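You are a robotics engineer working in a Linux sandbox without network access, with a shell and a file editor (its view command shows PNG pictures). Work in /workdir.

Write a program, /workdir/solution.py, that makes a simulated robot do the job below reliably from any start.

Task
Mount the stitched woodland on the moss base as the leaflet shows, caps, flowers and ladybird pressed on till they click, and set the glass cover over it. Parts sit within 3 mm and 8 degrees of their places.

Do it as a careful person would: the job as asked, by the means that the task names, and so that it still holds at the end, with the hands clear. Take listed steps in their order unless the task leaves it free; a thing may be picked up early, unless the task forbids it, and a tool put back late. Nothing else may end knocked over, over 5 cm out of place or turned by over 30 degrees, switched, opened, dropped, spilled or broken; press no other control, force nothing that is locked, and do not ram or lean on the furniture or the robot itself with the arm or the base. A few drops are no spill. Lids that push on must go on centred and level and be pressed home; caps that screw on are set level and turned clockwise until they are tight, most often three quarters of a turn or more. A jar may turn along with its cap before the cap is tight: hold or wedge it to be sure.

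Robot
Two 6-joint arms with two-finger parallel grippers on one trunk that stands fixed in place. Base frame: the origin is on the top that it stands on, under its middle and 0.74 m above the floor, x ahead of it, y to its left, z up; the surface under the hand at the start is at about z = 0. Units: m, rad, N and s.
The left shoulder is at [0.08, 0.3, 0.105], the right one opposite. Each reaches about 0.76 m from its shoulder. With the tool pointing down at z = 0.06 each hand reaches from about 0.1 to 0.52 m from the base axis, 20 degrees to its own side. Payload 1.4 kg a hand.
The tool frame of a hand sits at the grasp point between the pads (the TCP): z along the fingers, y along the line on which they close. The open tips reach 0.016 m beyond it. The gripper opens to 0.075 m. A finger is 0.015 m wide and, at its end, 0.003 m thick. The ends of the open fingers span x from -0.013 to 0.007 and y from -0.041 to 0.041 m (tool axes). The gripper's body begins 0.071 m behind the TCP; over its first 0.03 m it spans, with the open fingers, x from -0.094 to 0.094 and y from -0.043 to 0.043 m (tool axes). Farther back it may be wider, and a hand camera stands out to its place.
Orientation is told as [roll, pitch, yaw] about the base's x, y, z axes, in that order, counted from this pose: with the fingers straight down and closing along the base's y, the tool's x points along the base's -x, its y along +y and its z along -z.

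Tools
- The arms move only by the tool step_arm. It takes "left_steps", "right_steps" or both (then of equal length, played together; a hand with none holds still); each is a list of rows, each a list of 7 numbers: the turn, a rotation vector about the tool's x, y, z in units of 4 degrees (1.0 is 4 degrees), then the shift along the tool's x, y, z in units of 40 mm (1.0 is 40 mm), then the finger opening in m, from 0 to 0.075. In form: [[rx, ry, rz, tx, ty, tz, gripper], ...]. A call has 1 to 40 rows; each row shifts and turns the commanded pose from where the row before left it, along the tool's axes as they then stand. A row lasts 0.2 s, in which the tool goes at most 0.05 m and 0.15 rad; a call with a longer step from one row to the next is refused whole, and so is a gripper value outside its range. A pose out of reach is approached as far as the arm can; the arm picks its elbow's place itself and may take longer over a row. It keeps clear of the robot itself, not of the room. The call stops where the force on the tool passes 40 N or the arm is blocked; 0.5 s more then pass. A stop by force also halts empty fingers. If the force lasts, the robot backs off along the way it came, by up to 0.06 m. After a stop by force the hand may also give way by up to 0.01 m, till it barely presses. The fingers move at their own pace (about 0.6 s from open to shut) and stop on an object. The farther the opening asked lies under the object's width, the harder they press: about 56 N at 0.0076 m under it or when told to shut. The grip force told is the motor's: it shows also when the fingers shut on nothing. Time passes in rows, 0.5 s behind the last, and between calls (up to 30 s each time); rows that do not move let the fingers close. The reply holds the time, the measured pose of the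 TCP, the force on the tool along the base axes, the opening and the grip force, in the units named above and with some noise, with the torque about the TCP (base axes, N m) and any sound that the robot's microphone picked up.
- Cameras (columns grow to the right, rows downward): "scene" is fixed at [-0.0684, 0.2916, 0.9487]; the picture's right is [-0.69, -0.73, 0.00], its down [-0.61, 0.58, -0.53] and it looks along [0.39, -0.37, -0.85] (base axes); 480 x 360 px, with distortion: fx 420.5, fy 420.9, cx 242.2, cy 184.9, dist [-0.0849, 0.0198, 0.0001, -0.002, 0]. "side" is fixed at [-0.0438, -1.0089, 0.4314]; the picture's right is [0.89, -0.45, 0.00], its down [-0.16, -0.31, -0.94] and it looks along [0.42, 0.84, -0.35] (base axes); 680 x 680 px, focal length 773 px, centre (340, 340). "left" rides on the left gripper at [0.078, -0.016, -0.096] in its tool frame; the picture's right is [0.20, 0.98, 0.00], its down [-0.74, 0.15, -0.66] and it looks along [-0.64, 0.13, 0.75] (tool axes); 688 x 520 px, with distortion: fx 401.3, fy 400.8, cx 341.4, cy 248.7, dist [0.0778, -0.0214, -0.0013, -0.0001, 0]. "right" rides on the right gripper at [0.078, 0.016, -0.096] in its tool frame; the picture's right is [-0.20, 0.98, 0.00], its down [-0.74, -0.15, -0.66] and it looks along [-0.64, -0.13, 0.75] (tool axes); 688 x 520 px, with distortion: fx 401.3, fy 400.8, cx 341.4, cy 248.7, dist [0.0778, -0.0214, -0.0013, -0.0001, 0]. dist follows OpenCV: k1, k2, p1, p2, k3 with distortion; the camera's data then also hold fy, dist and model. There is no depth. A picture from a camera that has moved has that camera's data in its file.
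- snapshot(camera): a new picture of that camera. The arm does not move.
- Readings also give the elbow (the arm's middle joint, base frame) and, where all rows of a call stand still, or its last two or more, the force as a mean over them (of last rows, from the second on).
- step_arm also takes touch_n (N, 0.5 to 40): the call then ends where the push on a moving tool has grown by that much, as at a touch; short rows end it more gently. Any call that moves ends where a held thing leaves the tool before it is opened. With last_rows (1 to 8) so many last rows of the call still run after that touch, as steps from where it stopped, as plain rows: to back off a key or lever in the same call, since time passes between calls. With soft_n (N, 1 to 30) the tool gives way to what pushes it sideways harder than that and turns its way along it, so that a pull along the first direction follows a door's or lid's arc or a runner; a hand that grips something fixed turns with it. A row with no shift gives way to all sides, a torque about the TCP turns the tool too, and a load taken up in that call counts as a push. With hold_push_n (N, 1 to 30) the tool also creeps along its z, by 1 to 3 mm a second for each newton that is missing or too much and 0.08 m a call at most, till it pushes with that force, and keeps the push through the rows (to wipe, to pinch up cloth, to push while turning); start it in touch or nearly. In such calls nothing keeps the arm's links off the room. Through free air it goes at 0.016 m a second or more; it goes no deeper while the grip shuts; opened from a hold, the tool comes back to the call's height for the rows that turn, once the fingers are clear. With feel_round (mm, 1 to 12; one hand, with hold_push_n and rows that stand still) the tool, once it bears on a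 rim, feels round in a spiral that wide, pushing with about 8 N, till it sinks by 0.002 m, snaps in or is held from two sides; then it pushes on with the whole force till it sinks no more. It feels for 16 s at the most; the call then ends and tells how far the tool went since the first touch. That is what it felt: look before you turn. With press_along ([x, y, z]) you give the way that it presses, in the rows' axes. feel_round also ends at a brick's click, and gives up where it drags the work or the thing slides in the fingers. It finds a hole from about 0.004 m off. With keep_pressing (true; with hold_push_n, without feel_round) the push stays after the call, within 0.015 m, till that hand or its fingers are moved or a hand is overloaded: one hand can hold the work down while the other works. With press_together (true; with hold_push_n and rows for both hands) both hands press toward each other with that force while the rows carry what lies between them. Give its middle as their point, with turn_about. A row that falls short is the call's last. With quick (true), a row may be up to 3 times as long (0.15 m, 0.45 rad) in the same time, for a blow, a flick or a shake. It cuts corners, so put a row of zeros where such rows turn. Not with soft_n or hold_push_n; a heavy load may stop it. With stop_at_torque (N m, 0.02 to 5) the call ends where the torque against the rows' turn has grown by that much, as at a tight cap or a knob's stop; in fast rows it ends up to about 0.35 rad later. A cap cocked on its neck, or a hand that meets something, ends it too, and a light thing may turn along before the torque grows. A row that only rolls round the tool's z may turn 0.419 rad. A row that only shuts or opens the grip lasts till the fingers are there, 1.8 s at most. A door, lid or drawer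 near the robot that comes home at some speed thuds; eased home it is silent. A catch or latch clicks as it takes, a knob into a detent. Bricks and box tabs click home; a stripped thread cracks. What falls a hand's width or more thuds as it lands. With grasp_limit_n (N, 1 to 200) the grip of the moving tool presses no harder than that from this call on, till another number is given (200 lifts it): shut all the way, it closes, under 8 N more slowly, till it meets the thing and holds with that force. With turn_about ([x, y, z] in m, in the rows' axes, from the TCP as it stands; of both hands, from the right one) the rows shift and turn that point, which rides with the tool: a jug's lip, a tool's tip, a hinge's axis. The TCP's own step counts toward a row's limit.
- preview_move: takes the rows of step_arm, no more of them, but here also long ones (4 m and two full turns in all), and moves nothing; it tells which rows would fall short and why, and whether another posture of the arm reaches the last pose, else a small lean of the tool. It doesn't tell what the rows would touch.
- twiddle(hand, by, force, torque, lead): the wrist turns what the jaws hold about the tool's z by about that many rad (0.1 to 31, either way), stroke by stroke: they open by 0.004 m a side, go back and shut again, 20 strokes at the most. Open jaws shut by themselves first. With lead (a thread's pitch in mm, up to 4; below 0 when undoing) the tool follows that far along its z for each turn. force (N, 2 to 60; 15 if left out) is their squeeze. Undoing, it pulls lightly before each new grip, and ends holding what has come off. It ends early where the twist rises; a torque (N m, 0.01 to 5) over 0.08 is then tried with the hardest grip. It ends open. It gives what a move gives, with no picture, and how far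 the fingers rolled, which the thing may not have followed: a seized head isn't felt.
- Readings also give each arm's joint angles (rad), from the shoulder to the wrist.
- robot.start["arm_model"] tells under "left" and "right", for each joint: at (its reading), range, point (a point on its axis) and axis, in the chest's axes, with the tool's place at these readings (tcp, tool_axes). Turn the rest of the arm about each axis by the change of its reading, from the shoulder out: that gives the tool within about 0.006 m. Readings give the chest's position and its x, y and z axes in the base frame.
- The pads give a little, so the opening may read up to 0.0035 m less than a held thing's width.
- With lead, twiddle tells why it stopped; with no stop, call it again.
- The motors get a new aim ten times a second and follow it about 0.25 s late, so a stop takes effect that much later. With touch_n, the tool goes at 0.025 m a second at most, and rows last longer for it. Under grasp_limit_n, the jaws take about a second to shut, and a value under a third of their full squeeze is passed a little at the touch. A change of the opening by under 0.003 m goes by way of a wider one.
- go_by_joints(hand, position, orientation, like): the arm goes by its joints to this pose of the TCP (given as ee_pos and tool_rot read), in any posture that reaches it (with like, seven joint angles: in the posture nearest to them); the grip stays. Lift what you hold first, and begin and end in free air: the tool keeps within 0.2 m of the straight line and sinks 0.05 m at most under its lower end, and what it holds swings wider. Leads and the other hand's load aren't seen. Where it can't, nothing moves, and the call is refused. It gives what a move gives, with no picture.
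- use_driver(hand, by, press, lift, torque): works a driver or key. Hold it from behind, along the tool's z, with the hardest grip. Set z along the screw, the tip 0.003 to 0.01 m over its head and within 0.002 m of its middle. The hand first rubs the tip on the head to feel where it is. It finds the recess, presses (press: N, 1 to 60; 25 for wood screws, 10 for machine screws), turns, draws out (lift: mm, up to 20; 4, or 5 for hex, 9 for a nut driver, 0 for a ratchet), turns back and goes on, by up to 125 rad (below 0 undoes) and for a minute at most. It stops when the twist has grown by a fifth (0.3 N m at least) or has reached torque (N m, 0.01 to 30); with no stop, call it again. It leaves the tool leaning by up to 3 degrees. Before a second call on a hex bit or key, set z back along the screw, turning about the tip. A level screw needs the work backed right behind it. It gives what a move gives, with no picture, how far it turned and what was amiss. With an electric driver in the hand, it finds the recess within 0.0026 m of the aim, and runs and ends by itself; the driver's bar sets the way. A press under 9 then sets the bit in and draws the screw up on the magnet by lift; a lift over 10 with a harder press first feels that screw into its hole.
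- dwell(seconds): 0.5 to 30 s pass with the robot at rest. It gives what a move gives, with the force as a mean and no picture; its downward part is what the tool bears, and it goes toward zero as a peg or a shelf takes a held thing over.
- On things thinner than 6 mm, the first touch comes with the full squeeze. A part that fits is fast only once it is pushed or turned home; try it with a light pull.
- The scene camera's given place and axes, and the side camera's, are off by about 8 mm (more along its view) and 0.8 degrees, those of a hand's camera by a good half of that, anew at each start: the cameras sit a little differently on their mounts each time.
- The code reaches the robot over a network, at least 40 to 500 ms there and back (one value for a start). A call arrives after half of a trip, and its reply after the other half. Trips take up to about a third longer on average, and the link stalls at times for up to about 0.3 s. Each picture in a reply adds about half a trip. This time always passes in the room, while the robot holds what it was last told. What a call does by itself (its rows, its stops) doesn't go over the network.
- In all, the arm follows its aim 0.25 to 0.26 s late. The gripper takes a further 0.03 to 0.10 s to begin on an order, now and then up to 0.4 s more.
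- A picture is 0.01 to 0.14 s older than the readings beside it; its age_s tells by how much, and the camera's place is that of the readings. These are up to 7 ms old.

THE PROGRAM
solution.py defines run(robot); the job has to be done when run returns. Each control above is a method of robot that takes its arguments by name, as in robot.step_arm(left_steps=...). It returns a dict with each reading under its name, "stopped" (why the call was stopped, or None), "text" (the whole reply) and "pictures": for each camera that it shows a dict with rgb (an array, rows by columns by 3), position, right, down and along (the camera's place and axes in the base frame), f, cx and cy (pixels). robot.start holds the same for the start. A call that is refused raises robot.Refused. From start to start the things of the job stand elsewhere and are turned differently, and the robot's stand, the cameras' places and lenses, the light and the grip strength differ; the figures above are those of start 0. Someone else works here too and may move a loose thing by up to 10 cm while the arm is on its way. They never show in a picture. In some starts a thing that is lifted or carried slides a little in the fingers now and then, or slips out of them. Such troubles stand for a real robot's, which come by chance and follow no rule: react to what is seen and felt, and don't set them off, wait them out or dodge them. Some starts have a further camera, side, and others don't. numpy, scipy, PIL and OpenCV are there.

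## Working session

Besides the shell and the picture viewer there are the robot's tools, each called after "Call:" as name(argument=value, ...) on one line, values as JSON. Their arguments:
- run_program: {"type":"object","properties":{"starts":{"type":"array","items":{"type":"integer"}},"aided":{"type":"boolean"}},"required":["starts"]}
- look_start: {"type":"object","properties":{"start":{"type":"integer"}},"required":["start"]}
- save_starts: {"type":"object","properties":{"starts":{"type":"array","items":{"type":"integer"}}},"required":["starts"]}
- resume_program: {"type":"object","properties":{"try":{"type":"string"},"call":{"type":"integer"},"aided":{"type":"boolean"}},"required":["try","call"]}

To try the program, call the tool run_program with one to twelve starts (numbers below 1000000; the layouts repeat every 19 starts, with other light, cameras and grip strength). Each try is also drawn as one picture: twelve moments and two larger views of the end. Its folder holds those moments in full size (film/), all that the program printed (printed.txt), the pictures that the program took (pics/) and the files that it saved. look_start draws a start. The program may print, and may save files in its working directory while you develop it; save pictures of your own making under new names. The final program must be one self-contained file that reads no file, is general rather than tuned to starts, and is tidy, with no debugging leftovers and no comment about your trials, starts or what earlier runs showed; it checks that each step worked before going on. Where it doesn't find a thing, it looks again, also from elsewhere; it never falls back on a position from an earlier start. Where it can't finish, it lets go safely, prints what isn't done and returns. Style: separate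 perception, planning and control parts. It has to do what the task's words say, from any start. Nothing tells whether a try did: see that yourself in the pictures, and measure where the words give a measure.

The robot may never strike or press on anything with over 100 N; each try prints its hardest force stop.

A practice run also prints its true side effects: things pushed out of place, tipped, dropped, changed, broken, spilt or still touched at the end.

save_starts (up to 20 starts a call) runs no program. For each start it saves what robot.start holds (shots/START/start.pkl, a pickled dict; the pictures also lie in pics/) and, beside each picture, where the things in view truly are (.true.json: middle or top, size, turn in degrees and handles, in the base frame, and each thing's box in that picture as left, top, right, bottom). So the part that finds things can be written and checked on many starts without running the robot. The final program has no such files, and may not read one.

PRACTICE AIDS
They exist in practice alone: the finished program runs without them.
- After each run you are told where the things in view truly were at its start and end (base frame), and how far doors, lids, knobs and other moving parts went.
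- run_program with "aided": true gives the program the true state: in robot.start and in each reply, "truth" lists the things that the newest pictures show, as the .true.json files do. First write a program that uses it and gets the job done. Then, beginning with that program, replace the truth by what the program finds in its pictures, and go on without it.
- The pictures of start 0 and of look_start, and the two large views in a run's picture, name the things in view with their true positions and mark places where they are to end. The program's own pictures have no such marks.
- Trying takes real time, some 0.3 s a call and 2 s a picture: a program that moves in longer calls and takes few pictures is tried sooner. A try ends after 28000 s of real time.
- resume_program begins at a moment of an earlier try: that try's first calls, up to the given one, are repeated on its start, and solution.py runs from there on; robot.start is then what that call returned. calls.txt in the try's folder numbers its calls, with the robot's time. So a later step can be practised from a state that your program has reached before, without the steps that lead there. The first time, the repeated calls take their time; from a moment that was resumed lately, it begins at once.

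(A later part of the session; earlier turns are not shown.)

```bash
        for q in itertools.islice(plan_looks(space, targets, liking, self.rng, distances, ignore), 3):
            with suppress(NoWay):
                self.travel(arm, q)
                return True
        return False


E
python3 - <<'E'
from sub import sub
sub('20_arm_model.py',
("FULL_OPENING = 0.075\n","FULL_OPENING = 0.075\nPADS = 0.011 * Z                     # where the fingers hold a part, in the tool's frame\n"),
("def jacobian(side","# The robot's bulk",""),
("""        return angles - self.sag * gravity_torques(q)
""",'''        return angles - self.sag * gravity_torques(q)

    def jacobian(self, q, point):
        """How a point given in the tool's frame moves with each joint."""
        places = apply(self.tool(q + np.eye(7, 6) * 1e-5), point)
        return (places[:6] - places[6]).T / 1e-5
'''),
("LINK_BALLS = (","def hand_balls","""LINK_BALLS = (np.array([[0, 0, z, 0.05] for z in np.linspace(0.12, UPPER_ARM, 4)]),
              np.array([[x, 0, FOREARM[2], 0.046] for x in np.linspace(0.03, FOREARM[0], 6)]),
              np.array([[0.03, 0, 0.035, 0.04], [0.065, 0, 0.075, 0.048], [0.07, 0, 0.1, 0.04]]))


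"""))
sub('30_kit.py',
("""    @cached_property
    def rests(self):""",'''    @property
    def weight(self):
        """In N, as far as the arms feel it."""
        return 2.5 if self.kind == "cover" else 0.0

    @cached_property
    def without_peg(self):
        return Shape(self.kind, self.pieces[self.has_peg:])

    @cached_property
    def rests(self):'''),
("    failures: int = 0\n","    failures: int = 0\n"))
sub('35_scene.py',
("    drift: np.ndarray = field(default_factory=lambda: np.eye(4))     # its error against the base\n",""),
("""    def resting(self):""",'''    def is_seated(self, part):
        seat = part.shape.nearest_alike(self.seat(part), part.pose)
        return (norm(apply(part.pose - seat, part.shape.middle)) < 3 * MM
                and norm(turn_vector(inverse(seat) @ part.pose)) < 8 * DEG)

    def move_base(self, pose):
        """Moves the base with all that is mounted on it."""
        for part in self.parts:
            if part.mounted:
                part.pose = pose @ inverse(self.base) @ part.pose
        self.base = pose

    def exposed(self, shape, pose):
        """What shows of a shape at the pose: its peg may be sunk in the base or the holder."""
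        return shape.without_peg if self.ground_distance(apply(pose, 5 * MM * Z)) < 0 else shape

    def resting(self):'''))
sub('30_kit.py',("""    @cached_property
    def hulls(self):""",'''    def spins(self, loose=False):
        """The turns about its own axis that leave the shape as it is.

        With loose, also those that closing fingers undo.
        """
        if self.is_round:
            return turn_z(np.arange(24) * np.pi / 12)
        slack = np.array([0, -7, 7, -14, 14] if loose else [0]) * DEG
        return turn_z(np.r_[slack, slack + np.pi] if self.kind == "fern" else slack)

    def nearest_alike(self, seat, pose):
        """Of the poses in which the shape looks as it does at the seat, the nearest to the pose."""
        if self.is_round:
            upright = turn_onto(pose[:3, 2], seat[:3, 2]) @ pose
            return seat @ turn_z(heading(inverse(seat) @ upright))
        return max(seat @ self.spins(), key=lambda alike: alike[:3, 0] @ pose[:3, 0])

    @cached_property
    def hulls(self):'''))
sub('00_head.py',("dataclass, field, replace","dataclass, replace"))
sub('60_paths.py',
('''class BaseMoved(Trouble):''','''class Slipped(Trouble):
    """A part does not lie in the hand as it was believed to."""


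class BaseMoved(Trouble):'''),
('other="as it stands"):','other="as it stands", berth=0.0):'),
("            balls = other.balls(other.q)\n","            balls = other.balls(other.q) + [0, 0, 0, berth]\n"),
("balls[-links:] + [0, 0, 0, 0.01]]","balls[-links:] + [0, 0, 0, 0.025]]"))
sub('62_grips.py',
("    width: float\n","    width: float\n    retreat: np.ndarray              # the tool's step back to where the fingers are clear\n"),
("    opening: float = FULL_OPENING\n","    opening: float = FULL_OPENING\n    shortfall: float = 0.0           # how much less deeply than the grip says the fingers go\n"),
("0.01 * (top - z), 0)","0.01 * abs(z - 45), 0)"),
("(0, z, 0, 4.6, 0.004 * z, 0)","(0, z, 0, 5.6, 0.004 * z, 0.01 * z)"),
("            grips.append(Grip(pose, width * MM, *costs))\n    return grips\n","""            extent = (along - radii)[abs(across) < radii + 0.012].min()
            grips.append(Grip(pose, width * MM, shift(-Z * min(0.026 - extent, 0.06)), costs[0],
                              costs[1] + (shape.kind != "cover") * sight_cost(pose)))
    return grips
"""),
("@lru_cache(maxsize=None)\ndef grips_of",'''def sight_cost(tool):
    """How poorly the camera of a tool, posed in a shape's frame, sees the shape's foot."""
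    camera = tool @ CAMERA_MOUNT[1]
    slant = np.arctan2(np.cross(tool[:3, 1], -Z) @ camera[:3, 3], camera[2, 3])
    _, down, along = inverse(camera)[:3, 3]
    return min(((slant - 28 * DEG) / (22 * DEG)) ** 2, 5) + 20 * (down < -0.5 * along)


@lru_cache(maxsize=None)
def grips_of'''),
("def spins_of(shape, loose","def entry_of",""),
("def nearest_alike(","def lift_of",""),
("spins_of(shape, loose=pose is part.pose)","shape.spins(loose=pose is part.pose)"),
("spins_of(shape)","shape.spins()"),
("    stages = [tools @ shift(share * approach_of(shape)) for share in (0, 0.5, 1)]\n",
"    retreats = np.array([grip.retreat[:3, 3] for grip in grips])[:, None]\n    stages = [tools @ shift(share * retreats) for share in (0, 0.5, 1)]\n"),
("grip.width + 6 * MM + min(gap[j], 7 * MM))","grip.width + 6 * MM + min(gap[j], 7 * MM), backs[k, valid[j]])"),
("shift([0 * Z, -0.035 * Z])","shift([0 * Z, -0.045 * Z])"),
)
sub('50_parts.py',
("ON_GROUND = ","RING_HEIGHT,","""STANDING = np.array([30, 30, 3, 0.7, 0.7, 60])
LYING = np.array([30, 30, 3, 8, 8, 60])
NEARLY_KNOWN = np.array([2.5, 2.5, 1.0, 0.4, 0.4, 3])
IN_HAND = np.array([2, 0.7, 0.6, 1, 2.5, 1])         # z is along the camera's line of sight
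IN_SEAT = np.array([0.3, 0.3, 3, 1.5, 1.5, 1.5])
"""),
("def fit_pose(shape, views, guess, doubt, axes=np.eye(3), reaches=(8, 4, 2, 2)):","    for reach in reaches:",'''def fit_pose(shape, views, guess, doubt, frame=None, reaches=(8, 4, 2, 2)):
    """The pose near the guess at which the shape's outline lies on the edges in the views.

    doubt is the spread of the guess along and about the axes of the frame, and reaches are how
    far (mm) edges are sought in each round.  Each view may be a little off as a whole, and its
    edges a little wide.
    """
    frame = shift(apply(guess, shape.middle)) if frame is None else frame
    pose, axes, pivot = guess, frame[:3, :3], apply(inverse(guess), frame[:3, 3])
'''),
("        middle = apply(pose, shape.middle)\n        so_far = np.r_[(middle - apply(guess, shape.middle)) @ axes / MM,","        middle = apply(pose, pivot)\n        so_far = np.r_[(middle - frame[:3, 3]) @ axes / MM,"),
("def fit_held(","def clearest_views",'''def fit_held(hand, views):
    """The pose of a hand's load, which may have slid or swung round, and its agreement."""
    shape, tool, fits = hand.load.shape, hand.tool, []
    sight = apply(hand.hold, shape.middle) - hand.kinematics.mount[:3, 3]
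    frame = tool @ shift(PADS) @ turn_y(np.arctan2(sight[0], sight[2]))
    swings = DEG * np.array([0, -12, 12, -25, 25, -45, 45, -70, 70])
    for slide, swing in itertools.product((0, 8 * MM), swings):
        guess = shift(-Z * slide) @ tool @ about(PADS, turn_y(swing)) @ hand.hold
        doubt = IN_HAND * (2 if slide or swing else 1)
        pose = fit_pose(shape, views, guess, doubt, frame, (6, 3, 1.5, 1.5))
        score = agreement(shape, views, pose)
        fits.append((pose, score - 0.08 * bool(slide or swing) - 0.05 * abs(swing)))
        if score > 0.6:
            break
    return max(fits, key=lambda fit: fit[1])


'''),
("""                pose = fit_pose(shape, some, guess, ON_GROUND)
""","""                shown = scene.exposed(shape, guess)
                pose = fit_pose(shown, some, guess, STANDING if guess[2, 2] > 0.9 else LYING)
"""),
("candidates.append((agreement(shape, some, pose)","candidates.append((agreement(shown, some, pose)"),
)
sub('52_surroundings.py',
("def refind_base(view, near, moss):","def refind_base(view, near, moss):"),
("    return pose if score > 0.2 else None\n",'''    return pose if score > 0.2 else None


def locate_base(view, guess, moss):
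    """The pose of the base, which is within some 2 cm of the guess; None if it is not there."""
    guess = shift([*guess[:2, 3], BASE_HEIGHT]) @ turn_z(heading(guess))
    camera = match_moss(view, guess, moss)
    if camera is None:
        guess = refind_base(view, guess[:3, 3], moss)
        camera = None if guess is None else match_moss(view, guess, moss)
    return None if camera is None else view.pose @ inverse(camera) @ guess
'''))
sub('75_watching.py',
("    def anchored(self, arm):",None,'''    def seek_base(self):
        """Finds the base anew, after it has been moved."""
        scene, views, near = self.scene, [], self.scene.base[:3, 3]
        for _ in range(6):
            view = self.look_at(near, views, (0.3, 0.6))
            if view:
                views.append(view)
                place = guess_place(views, BASE, BASE_HEIGHT, BASE_RADIUS)
                near = near if place is None else place
                pose = locate_base(view, shift(near) @ turn_z(heading(scene.base)), self.moss)
                if pose is not None:
                    return scene.move_base(pose)
        raise BaseMoved("the moss base is not in sight")

    def watch_base(self, arm):
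        """A view of the base, whose pose it brings up to date."""
        view = arm.look()
        pose = locate_base(view, self.scene.base, self.moss)
        if pose is None:
            raise BaseMoved("the moss base is not where it was")
        self.scene.move_base(pose)
        return view

    def measure_load(self, hand, views):
        """Refits how the load lies in the hand."""
        for view in views:
            view.doubt = 8.0 if len(views) > 1 and view.hand != hand.name else 0.1
        pose, score = fit_held(hand, views)
        if score < 0.2:
            raise Slipped(f"the {hand.load.name} has slipped in the {hand.name} hand")
        hand.load.pose, hand.hold = pose, inverse(hand.tool) @ pose
        return score


'''))
E
cat > src/80_skills.py <<'E'
# =============================================================================================
# Control: handling the parts
# =============================================================================================

HOVER = 4 * MM                       # how far over its seat's mouth a part is lined up

# Where a part is offered to its seat in successive tries: towards the camera, and across.
OFFERS = MM * np.array([[0, 0], [0, 0], [-1.4, 0], [1.4, 0], [0, 1.4], [0, -1.4], [-2.8, 0],
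                        [2.8, 0]])


class Handler:
    """Picks parts up, passes them on and puts them down."""

    def __init__(self, scene, arms, watcher, rng):
        self.scene, self.arms, self.watcher, self.rng = scene, arms, watcher, rng

    def close_on(self, arm, part, grip, tool, shortfall=0.0):
        """Moves in from the waiting pose, shuts the fingers and checks what they hold."""
        hand = arm.hand
        arm.glide(tool @ grip.retreat @ shift(4 * MM * Z), tool)
        arm.settle(tool, PADS, 1.2 * MM)
        x, _, z = apply(inverse(hand.tool) @ tool, PADS) - PADS
        arm.set_fingers(0)
        if not -4.2 * MM < hand.opening - grip.width < 5 * MM:
            arm.set_fingers(max(grip.width, hand.opening) + 0.012)
            arm.glide(tool @ grip.retreat)
            raise Lost(f"the {arm.name} hand did not get hold of the {part.name}")
        hand.load, hand.grip = part, grip
        hand.hold = shift([x, 0, z + shortfall]) @ inverse(grip.pose)

    def let_go(self, arm, opening):
        """Opens the fingers and draws them back from the part."""
        hand, part = arm.hand, arm.hand.load
        arm.relax()
        arm.set_fingers(opening)
        part.pose, hand.load = hand.tool @ hand.hold, None
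        arm.glide(hand.tool @ hand.grip.retreat, pace=8 * MM)

    def confirm(self, arm, part):
        """Refits a resting part in a new view; returns the correction."""
        view, shape = arm.look(), self.scene.exposed(part.shape, part.pose)
        seen = fit_pose(shape, [view], part.pose, NEARLY_KNOWN)
        if agreement(shape, [view], seen) < 0.35:
            raise Lost(f"the {part.name} is not where it was")
        correction, part.pose = seen @ inverse(part.pose), seen
        return correction

    def pick(self, arm, part, grip, reach):
        hand = arm.hand
        arm.set_fingers(reach.opening)
        self.arms.go(arm, hand.kinematics.motors(reach.tool @ grip.retreat))
        self.close_on(arm, part, grip, self.confirm(arm, part) @ reach.tool, reach.shortfall)
        arm.glide(shift(lift_of(part.shape)) @ hand.tool, pace=8 * MM)
        self.watcher.measure_load(hand, [arm.look()])

    def reach_for(self, hand, pose):
        """How the hand can leave its load, as it holds it, at the pose."""
        grip = replace(hand.grip, pose=inverse(hand.hold))
        return plan_reaches(self.scene, hand, hand.load, pose, [grip])[0]

    def carry_over(self, arm, pose):
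        """Carries the load to just over the pose; returns how it is to be left there."""
        hand, reach = arm.hand, self.reach_for(arm.hand, pose)
        if reach.tool is None:
            raise Trouble(f"no room for the {arm.name} hand to put the {hand.load.name} down")
        self.arms.go(arm, hand.kinematics.motors(shift(lift_of(hand.load.shape)) @ reach.tool))
        return reach

    def set_down(self, arm, spot):
        part, reach = arm.hand.load, self.carry_over(arm, spot)
        arm.glide(shift(6 * MM * Z) @ reach.tool, pace=8 * MM)
        arm.dip(PADS, arm.hand.tool[2, 3] - reach.tool[2, 3] + 4 * MM)
        self.let_go(arm, reach.opening)
        part.pose = shift((part.pose - spot)[:3, 3] * [1, 1, 0]) @ spot
        self.confirm(arm, part)

    def put_away(self, arm):
        """Sets the load down wherever, and in whichever way, that can be done."""
        hand = arm.hand
        for rest in hand.load.shape.rests:
            for spot in free_spots(self.scene, hand.load, rest, [hand], self.rng)[:25]:
                if self.reach_for(hand, spot).tool is not None:
                    return self.set_down(arm, spot)
        raise Trouble(f"no place to put the {hand.load.name} down")

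    def hand_over(self, giver, grips):
        taker, part = self.arms.other(giver), giver.hand.load
        for grip in grips:
            meeting = plan_meeting(self.scene, giver.hand, giver.hand.hold @ grip.pose, self.rng)
            if meeting is not None:
                break
        else:
            raise Trouble(f"the hands cannot meet at the {part.name}")
        self.arms.go(giver, meeting)
        taker.set_fingers(grip.width + 0.016)
        planned = giver.hand.tool @ giver.hand.hold @ grip.pose
        self.arms.travel(taker, taker.hand.kinematics.motors(planned @ grip.retreat))
        view = taker.look()
        self.watcher.measure_load(giver.hand, [giver.look(), view])
        if norm(turn_vector(inverse(planned) @ part.pose @ grip.pose)) > 10 * DEG:
            raise Trouble(f"the {part.name} has swung round in the {giver.name} hand")
        view.doubt = 0.1
        part.pose = fit_pose(part.shape, [view], part.pose, OFFERED)
        self.close_on(taker, part, grip, part.pose @ grip.pose)
        self.let_go(giver, giver.hand.opening + 9 * MM)
        self.watcher.measure_load(taker.hand, [taker.look(), giver.look()])


class Fitter:
    """Puts the part that a hand holds in its seat."""

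    def __init__(self, scene, arms, watcher, handler):
        self.scene, self.arms, self.watcher, self.handler = scene, arms, watcher, handler

    def tool_for(self, hand, height):
        """The tool pose that puts the load upright at the height over its seat."""
        goal = hand.load.shape.nearest_alike(self.scene.seat(hand.load), hand.tool @ hand.hold)
        return goal @ shift(Z * height) @ inverse(hand.hold)

    def offset(self, hand):
        """Where the load's foot is in the frame of its seat."""
        return (inverse(self.scene.seat(hand.load)) @ hand.tool @ hand.hold)[:3, 3]

    def line_up(self, arm, offer):
        """Brings the load's foot to where a dip takes it into the mouth of its seat."""
        hand = arm.hand
        for _ in range(4):
            self.watcher.measure_load(hand, [self.watcher.watch_base(arm)])
            foot, across = hand.hold[:3, 3], hand.tool[:3, 1]
            slope = arm.dip_slope(foot) / arm.dip_slope(foot)[2]
            tool = (shift(HOVER * slope + offer @ [np.cross(Z, across), across])
                    @ self.tool_for(hand, entry_of(hand.load.shape)))
            if norm(apply(tool - hand.tool, foot)) < 5 * MM \
                    and norm(turn_vector(inverse(tool) @ hand.tool)) < 3 * DEG:
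                break
            arm.glide(tool)
        arm.settle(tool, foot, 0.45 * MM, np.eye(3) - 0.9 * np.outer(slope, Z))

    def learn_from_touch(self, hand):
        """Corrects the hold, along the line of sight, by where the load has met the seat's rim."""
        sight = hand.hold[:3, 3] - hand.kinematics.mount[:3, 3]
        too_high = self.offset(hand)[2] - entry_of(hand.load.shape) + MM
        hand.hold = shift(-sight * too_high / (hand.tool[2, :3] @ sight)) @ hand.hold

    def try_seat(self, arm, offer):
        """Offers the load to its seat once and presses it home if it enters; True if it did."""
        hand, shape = arm.hand, arm.hand.load.shape
        entry, arm.clicked = entry_of(shape), False
        self.line_up(arm, offer)
        foot = hand.hold[:3, 3]
        arm.dip(foot, self.offset(hand)[2] - entry / 2 + 4 * MM)
        if self.offset(hand)[2] < (0.6 * entry if shape.has_peg else entry):
            deeper = max(self.offset(hand)[2], 0)
            arm.glide(shift(-Z * deeper) @ hand.tool, pace=3 * MM,
                      force=-Z * (15 if shape.has_peg else 25))
        if self.offset(hand)[2] < 3.5 * MM if shape.has_peg else arm.clicked:
            return True
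        arm.relax()
        self.learn_from_touch(hand)
        arm.dip(foot, -HOVER - 2 * MM)
        return False

    def mount(self, arm):
        hand, part = arm.hand, arm.hand.load
        reach = self.handler.carry_over(arm, self.scene.seat(part))
        if not any(self.try_seat(arm, offer) for offer in OFFERS):
            arm.glide(self.tool_for(hand, lift_of(part.shape)[2]))
            raise Slipped(f"the {part.name} did not go home")
        self.handler.let_go(arm, reach.opening)
        part.pose = part.shape.nearest_alike(self.scene.seat(part), part.pose)
        part.mounted = True
        self.check_seated(arm, part)

    def check_seated(self, arm, part):
        views, shape = [self.watcher.watch_base(arm)], part.shape.without_peg
        views[0].doubt = 0.3
        part.pose = fit_pose(shape, views, part.pose, IN_SEAT, part.pose, (4, 2, 1.5))
        score = agreement(shape, views, part.pose)
        part.mounted = score > 0.25 and self.scene.is_seated(part)
        if not part.mounted:
            raise Lost(f"the {part.name} does not sit in its place")
        return score

    def set_cover(self, arm):
        """Lowers the cover in stages, watched by the other hand's camera."""
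        hand, cover, observer = arm.hand, arm.hand.load, self.arms.other(arm)
        reach = self.handler.carry_over(arm, self.scene.seat(cover))
        observer.set_fingers(0)
        targets = apply(self.scene.base, [[0, 0, 0], [0, 0, 0.08]])
        if not self.arms.aim_camera(observer, targets, liking_for(0.6, []), (0.3, 0.7),
                                    self.scene.parts, 0.08):
            observer = arm
        for height in (lift_of(cover.shape)[2], 0.07, entry_of(cover.shape) + 0.01, 0):
            for _ in range(3):
                self.watcher.measure_load(hand, [self.watcher.watch_base(observer)])
                if norm(self.offset(hand)[:2]) < 2 * MM + 0.02 * height:
                    break
                level = self.tool_for(hand, max(self.offset(hand)[2], height))
                arm.glide(level)
                arm.settle(level, hand.hold[:3, 3], MM, np.diag([1, 1, 0.1]))
            arm.glide(self.tool_for(hand, height), force=-Z * 5 * (height == 0))
        self.handler.let_go(arm, reach.opening)
        cover.pose, cover.mounted = self.scene.seat(cover), True
        self.check_seated(observer, cover)


E
cat > src/90_job.py <<'E'
# =============================================================================================
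# The job
# =============================================================================================

LEAFLET_STEPS = (("acorn", "snail"), ("stalk",), ("fern", "stem"), ("cap", "flower"),
                 ("ladybird",), ("cover",))
TRIES_AT_A_TIME, MOST_FAILURES = 3, 12


class Job:
    def __init__(self, robot):
        self.scene, self.rng = Scene(), np.random.default_rng(0)
        self.arms = Arms(robot, self.scene, self.rng)
        self.watcher = Watcher(self.scene, self.arms)
        self.handler = Handler(self.scene, self.arms, self.watcher, self.rng)
        self.fitter = Fitter(self.scene, self.arms, self.watcher, self.handler)

    def follow(self, part, route):
        """Does the next stage of the route."""
        arm = self.arms.of[route.hand]
        if route.pick:
            self.handler.pick(arm, part, route.grip, route.pick)
        elif route.takers:
            self.handler.hand_over(arm, route.takers)
        elif route.spot is not None:
            self.handler.set_down(arm, route.spot)
        elif part.shape.kind == "cover":
            self.fitter.set_cover(arm)
        else:
            self.fitter.mount(arm)

    def clear_way(self, part):
        """Puts aside a loose part that keeps the hands from this one."""
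        loose = sorted((other for other in self.scene.resting()
                        if other is not part and not other.mounted),
                       key=lambda other: ball_gaps(placed(other.pose, other.shape.balls),
                                                   np.r_[part.middle, 0][None]).min())[:4]
        for blockers in [[other] for other in loose] + [loose[:2], loose]:
            if RoutePlanner(self.scene, part, self.rng, blockers).plan().hand:
                for blocker in blockers:
                    route = RoutePlanner(self.scene, blocker, self.rng).plan_aside(part.middle)
                    if route.hand:
                        self.handled = blocker
                        self.follow(blocker, route)
                        return self.follow(blocker, replace(route, pick=None))
        raise Trouble(f"no hand can bring the {part.name} to its place")

    def advance(self, part):
        """Brings the part one stage nearer to its seat."""
        self.handled = part
        route = RoutePlanner(self.scene, part, self.rng).plan()
        if route.hand:
            self.follow(part, route)
        elif part in self.scene.resting():
            self.clear_way(part)
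        else:
            raise Slipped(f"the {part.name} cannot be mounted as it is held")

    def recover(self, trouble):
        """Finds out how things stand after the trouble, and frees a hand that holds badly."""
        part, lost = self.handled, isinstance(trouble, Lost)
        for arm in self.arms:
            if arm.hand.load:
                part.pose = arm.hand.tool @ arm.hand.hold
                arm.send([arm.aim] * 4)
                if arm.hand.opening < 1.5 * MM:
                    arm.hand.load, lost = None, True
                elif isinstance(trouble, Slipped):
                    self.handler.put_away(arm)
        if isinstance(trouble, BaseMoved):
            self.withdraw()
            self.watcher.seek_base()
        if lost and part in self.scene.resting():
            self.watcher.seek([part], [], part.middle * [1, 1, 0])
            part.mounted = part.pose is not None and self.scene.is_seated(part)

    def withdraw(self):
        for arm in self.arms:
            with suppress(Trouble):
                self.arms.park(arm)

    def work_on(self, part):
        """Tries a few times to mount the part, and ends with empty hands if it can."""
        limit, trouble = min(part.failures + TRIES_AT_A_TIME, MOST_FAILURES), None
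        for _ in range(30):
            holders = [arm for arm in self.arms if arm.hand.load]
            try:
                if trouble and part.failures < limit + TRIES_AT_A_TIME:
                    self.recover(trouble)
                elif holders and (part.failures >= limit or holders[0].hand.load is not part):
                    self.handler.put_away(holders[0])
                elif part.mounted or part.pose is None or part.failures >= limit:
                    return
                else:
                    self.advance(part)
                trouble = None
            except Trouble as raised:
                print(f"Setback: {raised}.")
                part.failures, trouble = part.failures + 1, raised

    def is_due(self, part):
        """Whether the part is still to be mounted and all that must go before it is."""
        if part.shape.kind == "cover":
            return all(other.mounted != (other is part) for other in self.scene.parts)
        bearer = self.scene.bearer(part)
        return not part.mounted and (bearer is None or bearer.mounted)

    def assemble(self):
        """Goes through the leaflet's steps, coming back to parts that gave trouble."""
        parts = []
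        for kinds in LEAFLET_STEPS:
            parts += [part for part in self.scene.parts if part.shape.kind in kinds]
            for part in filter(self.is_due, parts * 3):
                self.work_on(part)


def run(robot):
    job = Job(robot)
    try:
        job.watcher.survey()
        job.assemble()
    except Trouble as trouble:
        print(f"Giving up: {trouble}.")
    job.withdraw()
    missing = [part.name for part in job.scene.parts if not part.mounted]
    print(f"Not done: {', '.join(missing)}." if missing else "The woodland is mounted and covered.")


E
python3 - <<'E'
from sub import sub
sub('50_parts.py',("IN_HAND = np","OFFERED = np.array([3, 3, 3, 0.5, 0.5, 0.5])\nIN_HAND = np"))
sub('/workdir/devrun.py',
("hold=h.hold,drift=h.drift,","hold=h.hold,grip=h.grip,"),
("            ST['n']+=1\n","            ST['n']+=1\n            if time.time()-T0>ST.get('cap',20)*60 or os.path.exists('/workdir/STOP'): raise Cap()\n"),
("class Rob:","T0=time.time()\nclass Cap(Exception): pass\nclass Rob:"),
("            if k!='snapshot':\n","            if k!='snapshot':\n                ST['reply']=r\n"),
("a.reply[a.name","ST['reply'][a.name"),
("|reach|left the|slid","|reach|left the|slid|leant"),
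("    except Exception: tr(traceback","    except Cap: print('CAP')\n    except Exception: tr(traceback"),
("    tr('missing'","    shutil.copy(cache_name(),'cache.pkl')\n    tr('missing'"),
("import sol,copy","import shutil,sol,copy"),
("    if ST['save']: os.makedirs","    if ST['save']: os.makedirs"),
)
sub('/workdir/rl.py',("h.hold,h.drift=e['balance'],e['q'],e['opening'],e['hold'],e['drift']","h.hold,h.grip=e['balance'],e['q'],e['opening'],e['hold'],e.get('grip')"))
E
cat > traces.py <<'E'
from tt import true_of,true_base
def truth_of(S,p):
    T=ST['truth'];B=true_base(T)
    if not T or p.pose is None: return ''
    t=true_of(T,p,p.middle)
    if not t: return ''
    if B is None or (S.bearer(p) and not S.bearer(p).mounted) or norm(p.middle-S.base[:3,3])>.25: return 'T tilt %d'%t['tilt']
    return 'T %s tilt %d'%((mm(apply(inverse(S.seat(p))@S.base@inverse(B),np.array(t['centre']))-p.shape.middle)).round(1),t['tilt'])
def hg(h): return ps(shift(-PADS)@h.hold@h.grip.pose@shift(PADS))
def off(a): return 'off %s'%mm(ST['job'].fitter.offset(a.hand)) if a.hand.load and re.search('mount|cover',ST['tag']) else ''
for m in('survey','calibrate','seek_base'): traced(Watcher,m)
traced(Watcher,'seek',lambda s,parts,*a,**k:[p.name for p in parts][:3],lambda r,s,parts,*a,**k:[(p.name,None if p.pose is None else ps(p.pose)) for p in parts][:3])
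_mb=Scene.move_base
def mb(s,p): tr('base',ps(inverse(s.base)@p));_mb(s,p)
Scene.move_base=mb
noted(Watcher,'measure_load',lambda r,s,h,v:'%.2f hold %s %s %s'%(r,hg(h),off(s.arms.of[h]),truth_of(s.scene,h.load)))
traced(Handler,'pick',lambda s,a,p,*r:(a.name,p.name,ps(p.pose)))
noted(Handler,'confirm',lambda r,s,a,p:ps(shift(-p.middle)@r@shift(p.middle)))
traced(Fitter,'mount',lambda s,a:(a.name,a.hand.load.name));traced(Fitter,'set_cover');traced(Fitter,'try_seat',lambda s,a,o:mm(o),lambda r,*a:r)
traced(Handler,'close_on',lambda s,a,p,g,*x:(a.name,p.name,gs(g)),lambda r,s,a,*x:frc(a))
for m in('let_go','set_down','hand_over','put_away'): traced(Handler,m,lambda s,a,*x:a.name)
_cs=Scene.is_seated
def cs(s,p): r=_cs(s,p);tr('seated',r,p.name,ps(shift(-p.shape.middle)@inverse(s.seat(p))@p.pose@inverse(p.shape.nearest_alike(s.seat(p),p.pose))@s.seat(p)@shift(p.shape.middle)),truth_of(s,p));return r
Scene.is_seated=cs
noted(Fitter,'check_seated',lambda r,*a:'%.2f'%r)
noted(Arm,'glide',lambda r,a,*t,**k:'miss %s %s %s %s'%(mm(apply(a.hand.tool,PADS)-apply(t[-1],PADS)),frc(a),'push' if 'force' in k else '',off(a)))
noted(Arm,'dip',lambda r,a,p,d:'%.1f %s %s'%(d/MM,frc(a),off(a)));noted(Arm,'relax',lambda r,a:off(a))
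noted(Arm,'settle',lambda r,a,t,p,*x:'miss %s'%(mm(apply(a.hand.tool,p)-apply(t,p))))
noted(Arms,'travel',lambda r,s,a,g,*x:'%s %s miss %s'%(a.name,np.round(g,2),mm(a.hand.tool[:3,3]-a.hand.kinematics.tool(g)[:3,3])))
noted(RoutePlanner,'plan',lambda r,s:s.part.name+' '+rs(r))
noted(RoutePlanner,'plan_aside',lambda r,s,*a:s.part.name+' '+rs(r))
traced(Job,'clear_way');traced(Job,'recover',lambda s,t:str(t))
E
python3 build.py && python3 t_route.py 0 1 2 3 4 5 6 7 11 12 13 14 16 17 18; cat tmp/chain1.log; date
```

```text
0: tall fern l hand 20/16/-70 14.3; short fern l hand 20/16/100 7.0; cpu 9
1: inner acorn l  16/31/50 7.3; short stalk l hand 8/4/-110 12.5; tall fern l hand 5/81/50 13.3; short fern l hand 20/20/-80 12.9; brown cap l  42/7/-30 4.3; cpu 10
2: tall fern l hand 20/16/-110 8.1; short fern r hand 20/20/-90 10.8; ladybird r hand 18/7/180 11.0; cpu 7
3: snail l  19/28/10 5.9; tall fern l hand 20/20/-70 13.1; short fern l hand 20/16/100 7.5; blue flower l hand 28/11/-160 7.0; ladybird l  18/7/20 4.3; cpu 8
4: 
  tall fern INF [inf inf 0.7 0.9] [0.12 0.09 0.  ] alone 7.4; short fern l hand 20/16/-100 7.1; cpu 8
5: 
  tall fern INF [inf inf 0.8 0.9] [0.5  0.26 0.  ] alone 7.9; short fern l hand 20/16/70 12.9; blue flower l hand 28/11/160 6.8; ladybird r  18/7/20 4.7; cpu 8
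6: snail l hand 14/5/80 6.8; tall fern l hand 20/16/-100 7.3; short fern l hand 20/16/-90 7.4; 
  red cap INF [inf inf 0.6 0.5] [ 0.15 -0.32  0.01] alone 2.3; 
  ladybird INF [inf 1.1 2.6 2. ] [ 0.35 -0.26  0.  ] alone inf; cpu 7
7: outer acorn l hand 8/4/90 8.2; snail l hand 14/5/100 8.1; tall fern l hand 20/16/-90 8.5; short fern l hand 20/20/-90 7.7; ladybird r  18/7/10 4.5; cpu 7
11: 
  tall fern INF [inf inf 0.9 inf] [0.61 0.73 0.01] alone inf; 
  short fern INF [1.  inf 0.6 inf] [0.46 0.4  0.  ] alone inf; cpu 6
12: 
  inner acorn INF [inf inf 0.7 2.1] [0.27 0.72 0.01] alone inf; 
  outer acorn INF [inf inf 0.7 inf] [0.59 0.68 0.02] alone inf; 
  snail INF [inf inf 0.5 inf] [0.55 0.61 0.02] alone inf; 
  short stalk INF [inf inf 0.6 1.6] [0.11 0.6  0.02] alone inf; 
  tall fern INF [inf inf 0.6 inf] [0.07 0.5  0.  ] alone inf; 
  short fern INF [inf inf 0.7 inf] [0.54 0.54 0.  ] alone inf; 
  yellow cap INF [inf inf 0.5 inf] [0.43 0.11 0.01] alone inf; cpu 6
13: 
  short stalk INF [inf inf 0.6 1.1] [0.48 0.44 0.02] alone inf; tall fern l hand 20/16/-90 15.5; short fern l hand 20/16/110 12.5; yellow cap l  34/7/-30 4.7; cpu 5
14: tall fern l hand 20/20/-90 8.0; short fern l hand 20/16/-125 7.1; cpu 5
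16: 
  inner acorn INF [inf inf 0.9 0.7] [0.55 0.18 0.02] alone inf; outer acorn l hand 8/4/-100 7.8; snail r hand 14/5/70 12.3; 
  short stalk INF [inf inf 0.8 0.6] [0.46 0.27 0.03] alone inf; 
  medium stalk INF [inf inf 0.6 0.4] [0.54 0.24 0.03] alone inf; 
  tall fern INF [inf inf 1.3 0.8] [0.36 0.32 0.  ] alone inf; short fern l hand 20/20/80 7.4; 
  short stem INF [inf inf 0.9 0.9] [0.34 0.36 0.03] alone inf; 
  blue flower INF [inf inf 1.1 0.6] [0.24 0.35 0.01] alone inf; 
  red cap INF [inf inf 1.  0.6] [ 0.15 -0.32  0.01] alone inf; cpu 8
17: 
  inner acorn INF [inf inf 0.8 0.7] [0.42 0.43 0.02] alone inf; 
  snail INF [inf inf 0.6 0.5] [0.62 0.29 0.02] alone inf; short stalk l  13/31/0 4.7; 
  tall fern INF [inf inf 0.7 0.7] [0.49 0.25 0.  ] alone inf; 
  short fern INF [inf inf 0.7 0.7] [0.13 0.18 0.  ] alone inf; 
  yellow cap INF [inf inf 0.6 0.6] [ 0.45 -0.22  0.01] alone inf; 
  white flower INF [inf inf 0.6 0.5] [0.48 0.38 0.01] alone inf; 
  brown cap INF [inf inf 0.5 0.5] [ 0.42 -0.32  0.01] alone inf; 
  blue flower INF [inf inf 0.6 0.6] [0.37 0.35 0.03] alone inf; 
  red cap INF [inf inf 0.5 0.5] [ 0.26 -0.26  0.01] alone inf; cpu 8
18: 
  inner acorn INF [inf inf inf inf] [0.16 0.35 0.02] alone inf; 
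  snail INF [inf inf 0.5 1.4] [0.32 0.73 0.02] alone inf; 
  short stalk INF [inf inf 0.6 1. ] [0.48 0.24 0.02] alone inf; 
  tall fern INF [inf inf 0.9 4.1] [0.09 0.56 0.  ] alone inf; 
  short fern INF [inf inf 0.8 1.3] [0.52 0.6  0.  ] alone inf; 
  yellow cap INF [inf inf 0.6 1.2] [0.07 0.16 0.01] alone inf; cpu 5
277 of 413
20 5 0.3375
250 54 0.3117
500 105 0.2966
750 150 0.2956
1000 198 0.2907
1250 250 0.2989
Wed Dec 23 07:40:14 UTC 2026
```

```bash
cd /workdir && tail -5 tmp/chain1.log && ps aux | grep -E "train|lab3" | head -3 && wc -l src/*.py && cat t_route.py && ls cache tmp | head -80
```

```text
250 54 0.3117
500 105 0.2966
750 150 0.2956
1000 198 0.2907
1250 250 0.2989
agent     5490  0.0  0.0   4320  2640 ?        S    07:40   0:00 grep -E train|lab3
    21 src/00_head.py
   121 src/10_geometry.py
   165 src/20_arm_model.py
   228 src/30_kit.py
   144 src/35_scene.py
    78 src/38_segmenter.py
   118 src/40_views.py
   213 src/45_calibration.py
   242 src/50_parts.py
   155 src/52_surroundings.py
   179 src/60_paths.py
   281 src/62_grips.py
   241 src/70_arm.py
   145 src/75_watching.py
   207 src/80_skills.py
   128 src/90_job.py
  1451 src/99_weights.py
  4117 total
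from dev0 import *
def getscene(n):
    d=pickle.load(open('/workdir/tmp/scene%d.pkl'%n,'rb'));S=Scene();S.base=d['base'];S.holder=d['holder'];H=d['H'];H[:25]=0;H=np.minimum(H,leaflet_slope(H>0));H[93:]=.45;S.set_clutter(H)
    for h in SIDES: S.hands[h].kinematics=d['arms'][h];S.hands[h].q=np.array([.7*SIDES[h],-.3,1.35,1.3,0,0])
    for p,k in zip(S.parts,KIT): p.pose=d['poses'].get(p.name);p.shape=k.shape
    return S
KIT=make_kit()
def gs(g): return '%d/%d/%d'%(g.width/MM,apply(g.pose,Z*.011)[2]/MM+.5,np.round(np.arctan2(g.pose[2,0],-g.pose[2,2])/DEG))
if __name__=='__main__':
  for n in map(int,sys.argv[1:]):
    S=getscene(n);rng=np.random.default_rng(0);t=time.process_time();print(n,end=': ')
    for p in S.parts:
        if p.pose is not None:
            P=RoutePlanner(S,p,rng);r=P.plan()
            if r.cost==np.inf: print('\n ',p.name,'INF',np.array([P.costs(h,x,P.grips).min() for x in(p.pose,S.seat(p)) for h in S.hands.values()]).round(1),p.middle.round(2),'alone %.1f'%RoutePlanner(S,p,rng,S.parts[S.parts.index(p):]).plan().cost,end='; ')
            elif r.cost>4: print(p.name,r.hand.name[0],'hand' if r.takers else 'set' if r.spot is not None else '',gs(r.grip),'%.1f'%r.cost,end='; ')
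        p.pose=S.seat(p)
    print('cpu %.0f'%(time.process_time()-t))
cache:
0.pkl
2.pkl
3.pkl

tmp:
999_start0
chain1.log
l3.log
lab1.log
scene0.pkl
scene1.pkl
scene11.pkl
scene12.pkl
scene13.pkl
scene14.pkl
scene16.pkl
scene17.pkl
scene18.pkl
scene2.pkl
scene3.pkl
scene4.pkl
scene5.pkl
scene6.pkl
scene7.pkl
src_013
train1.log
train2.log
train3.log
x_start7
```

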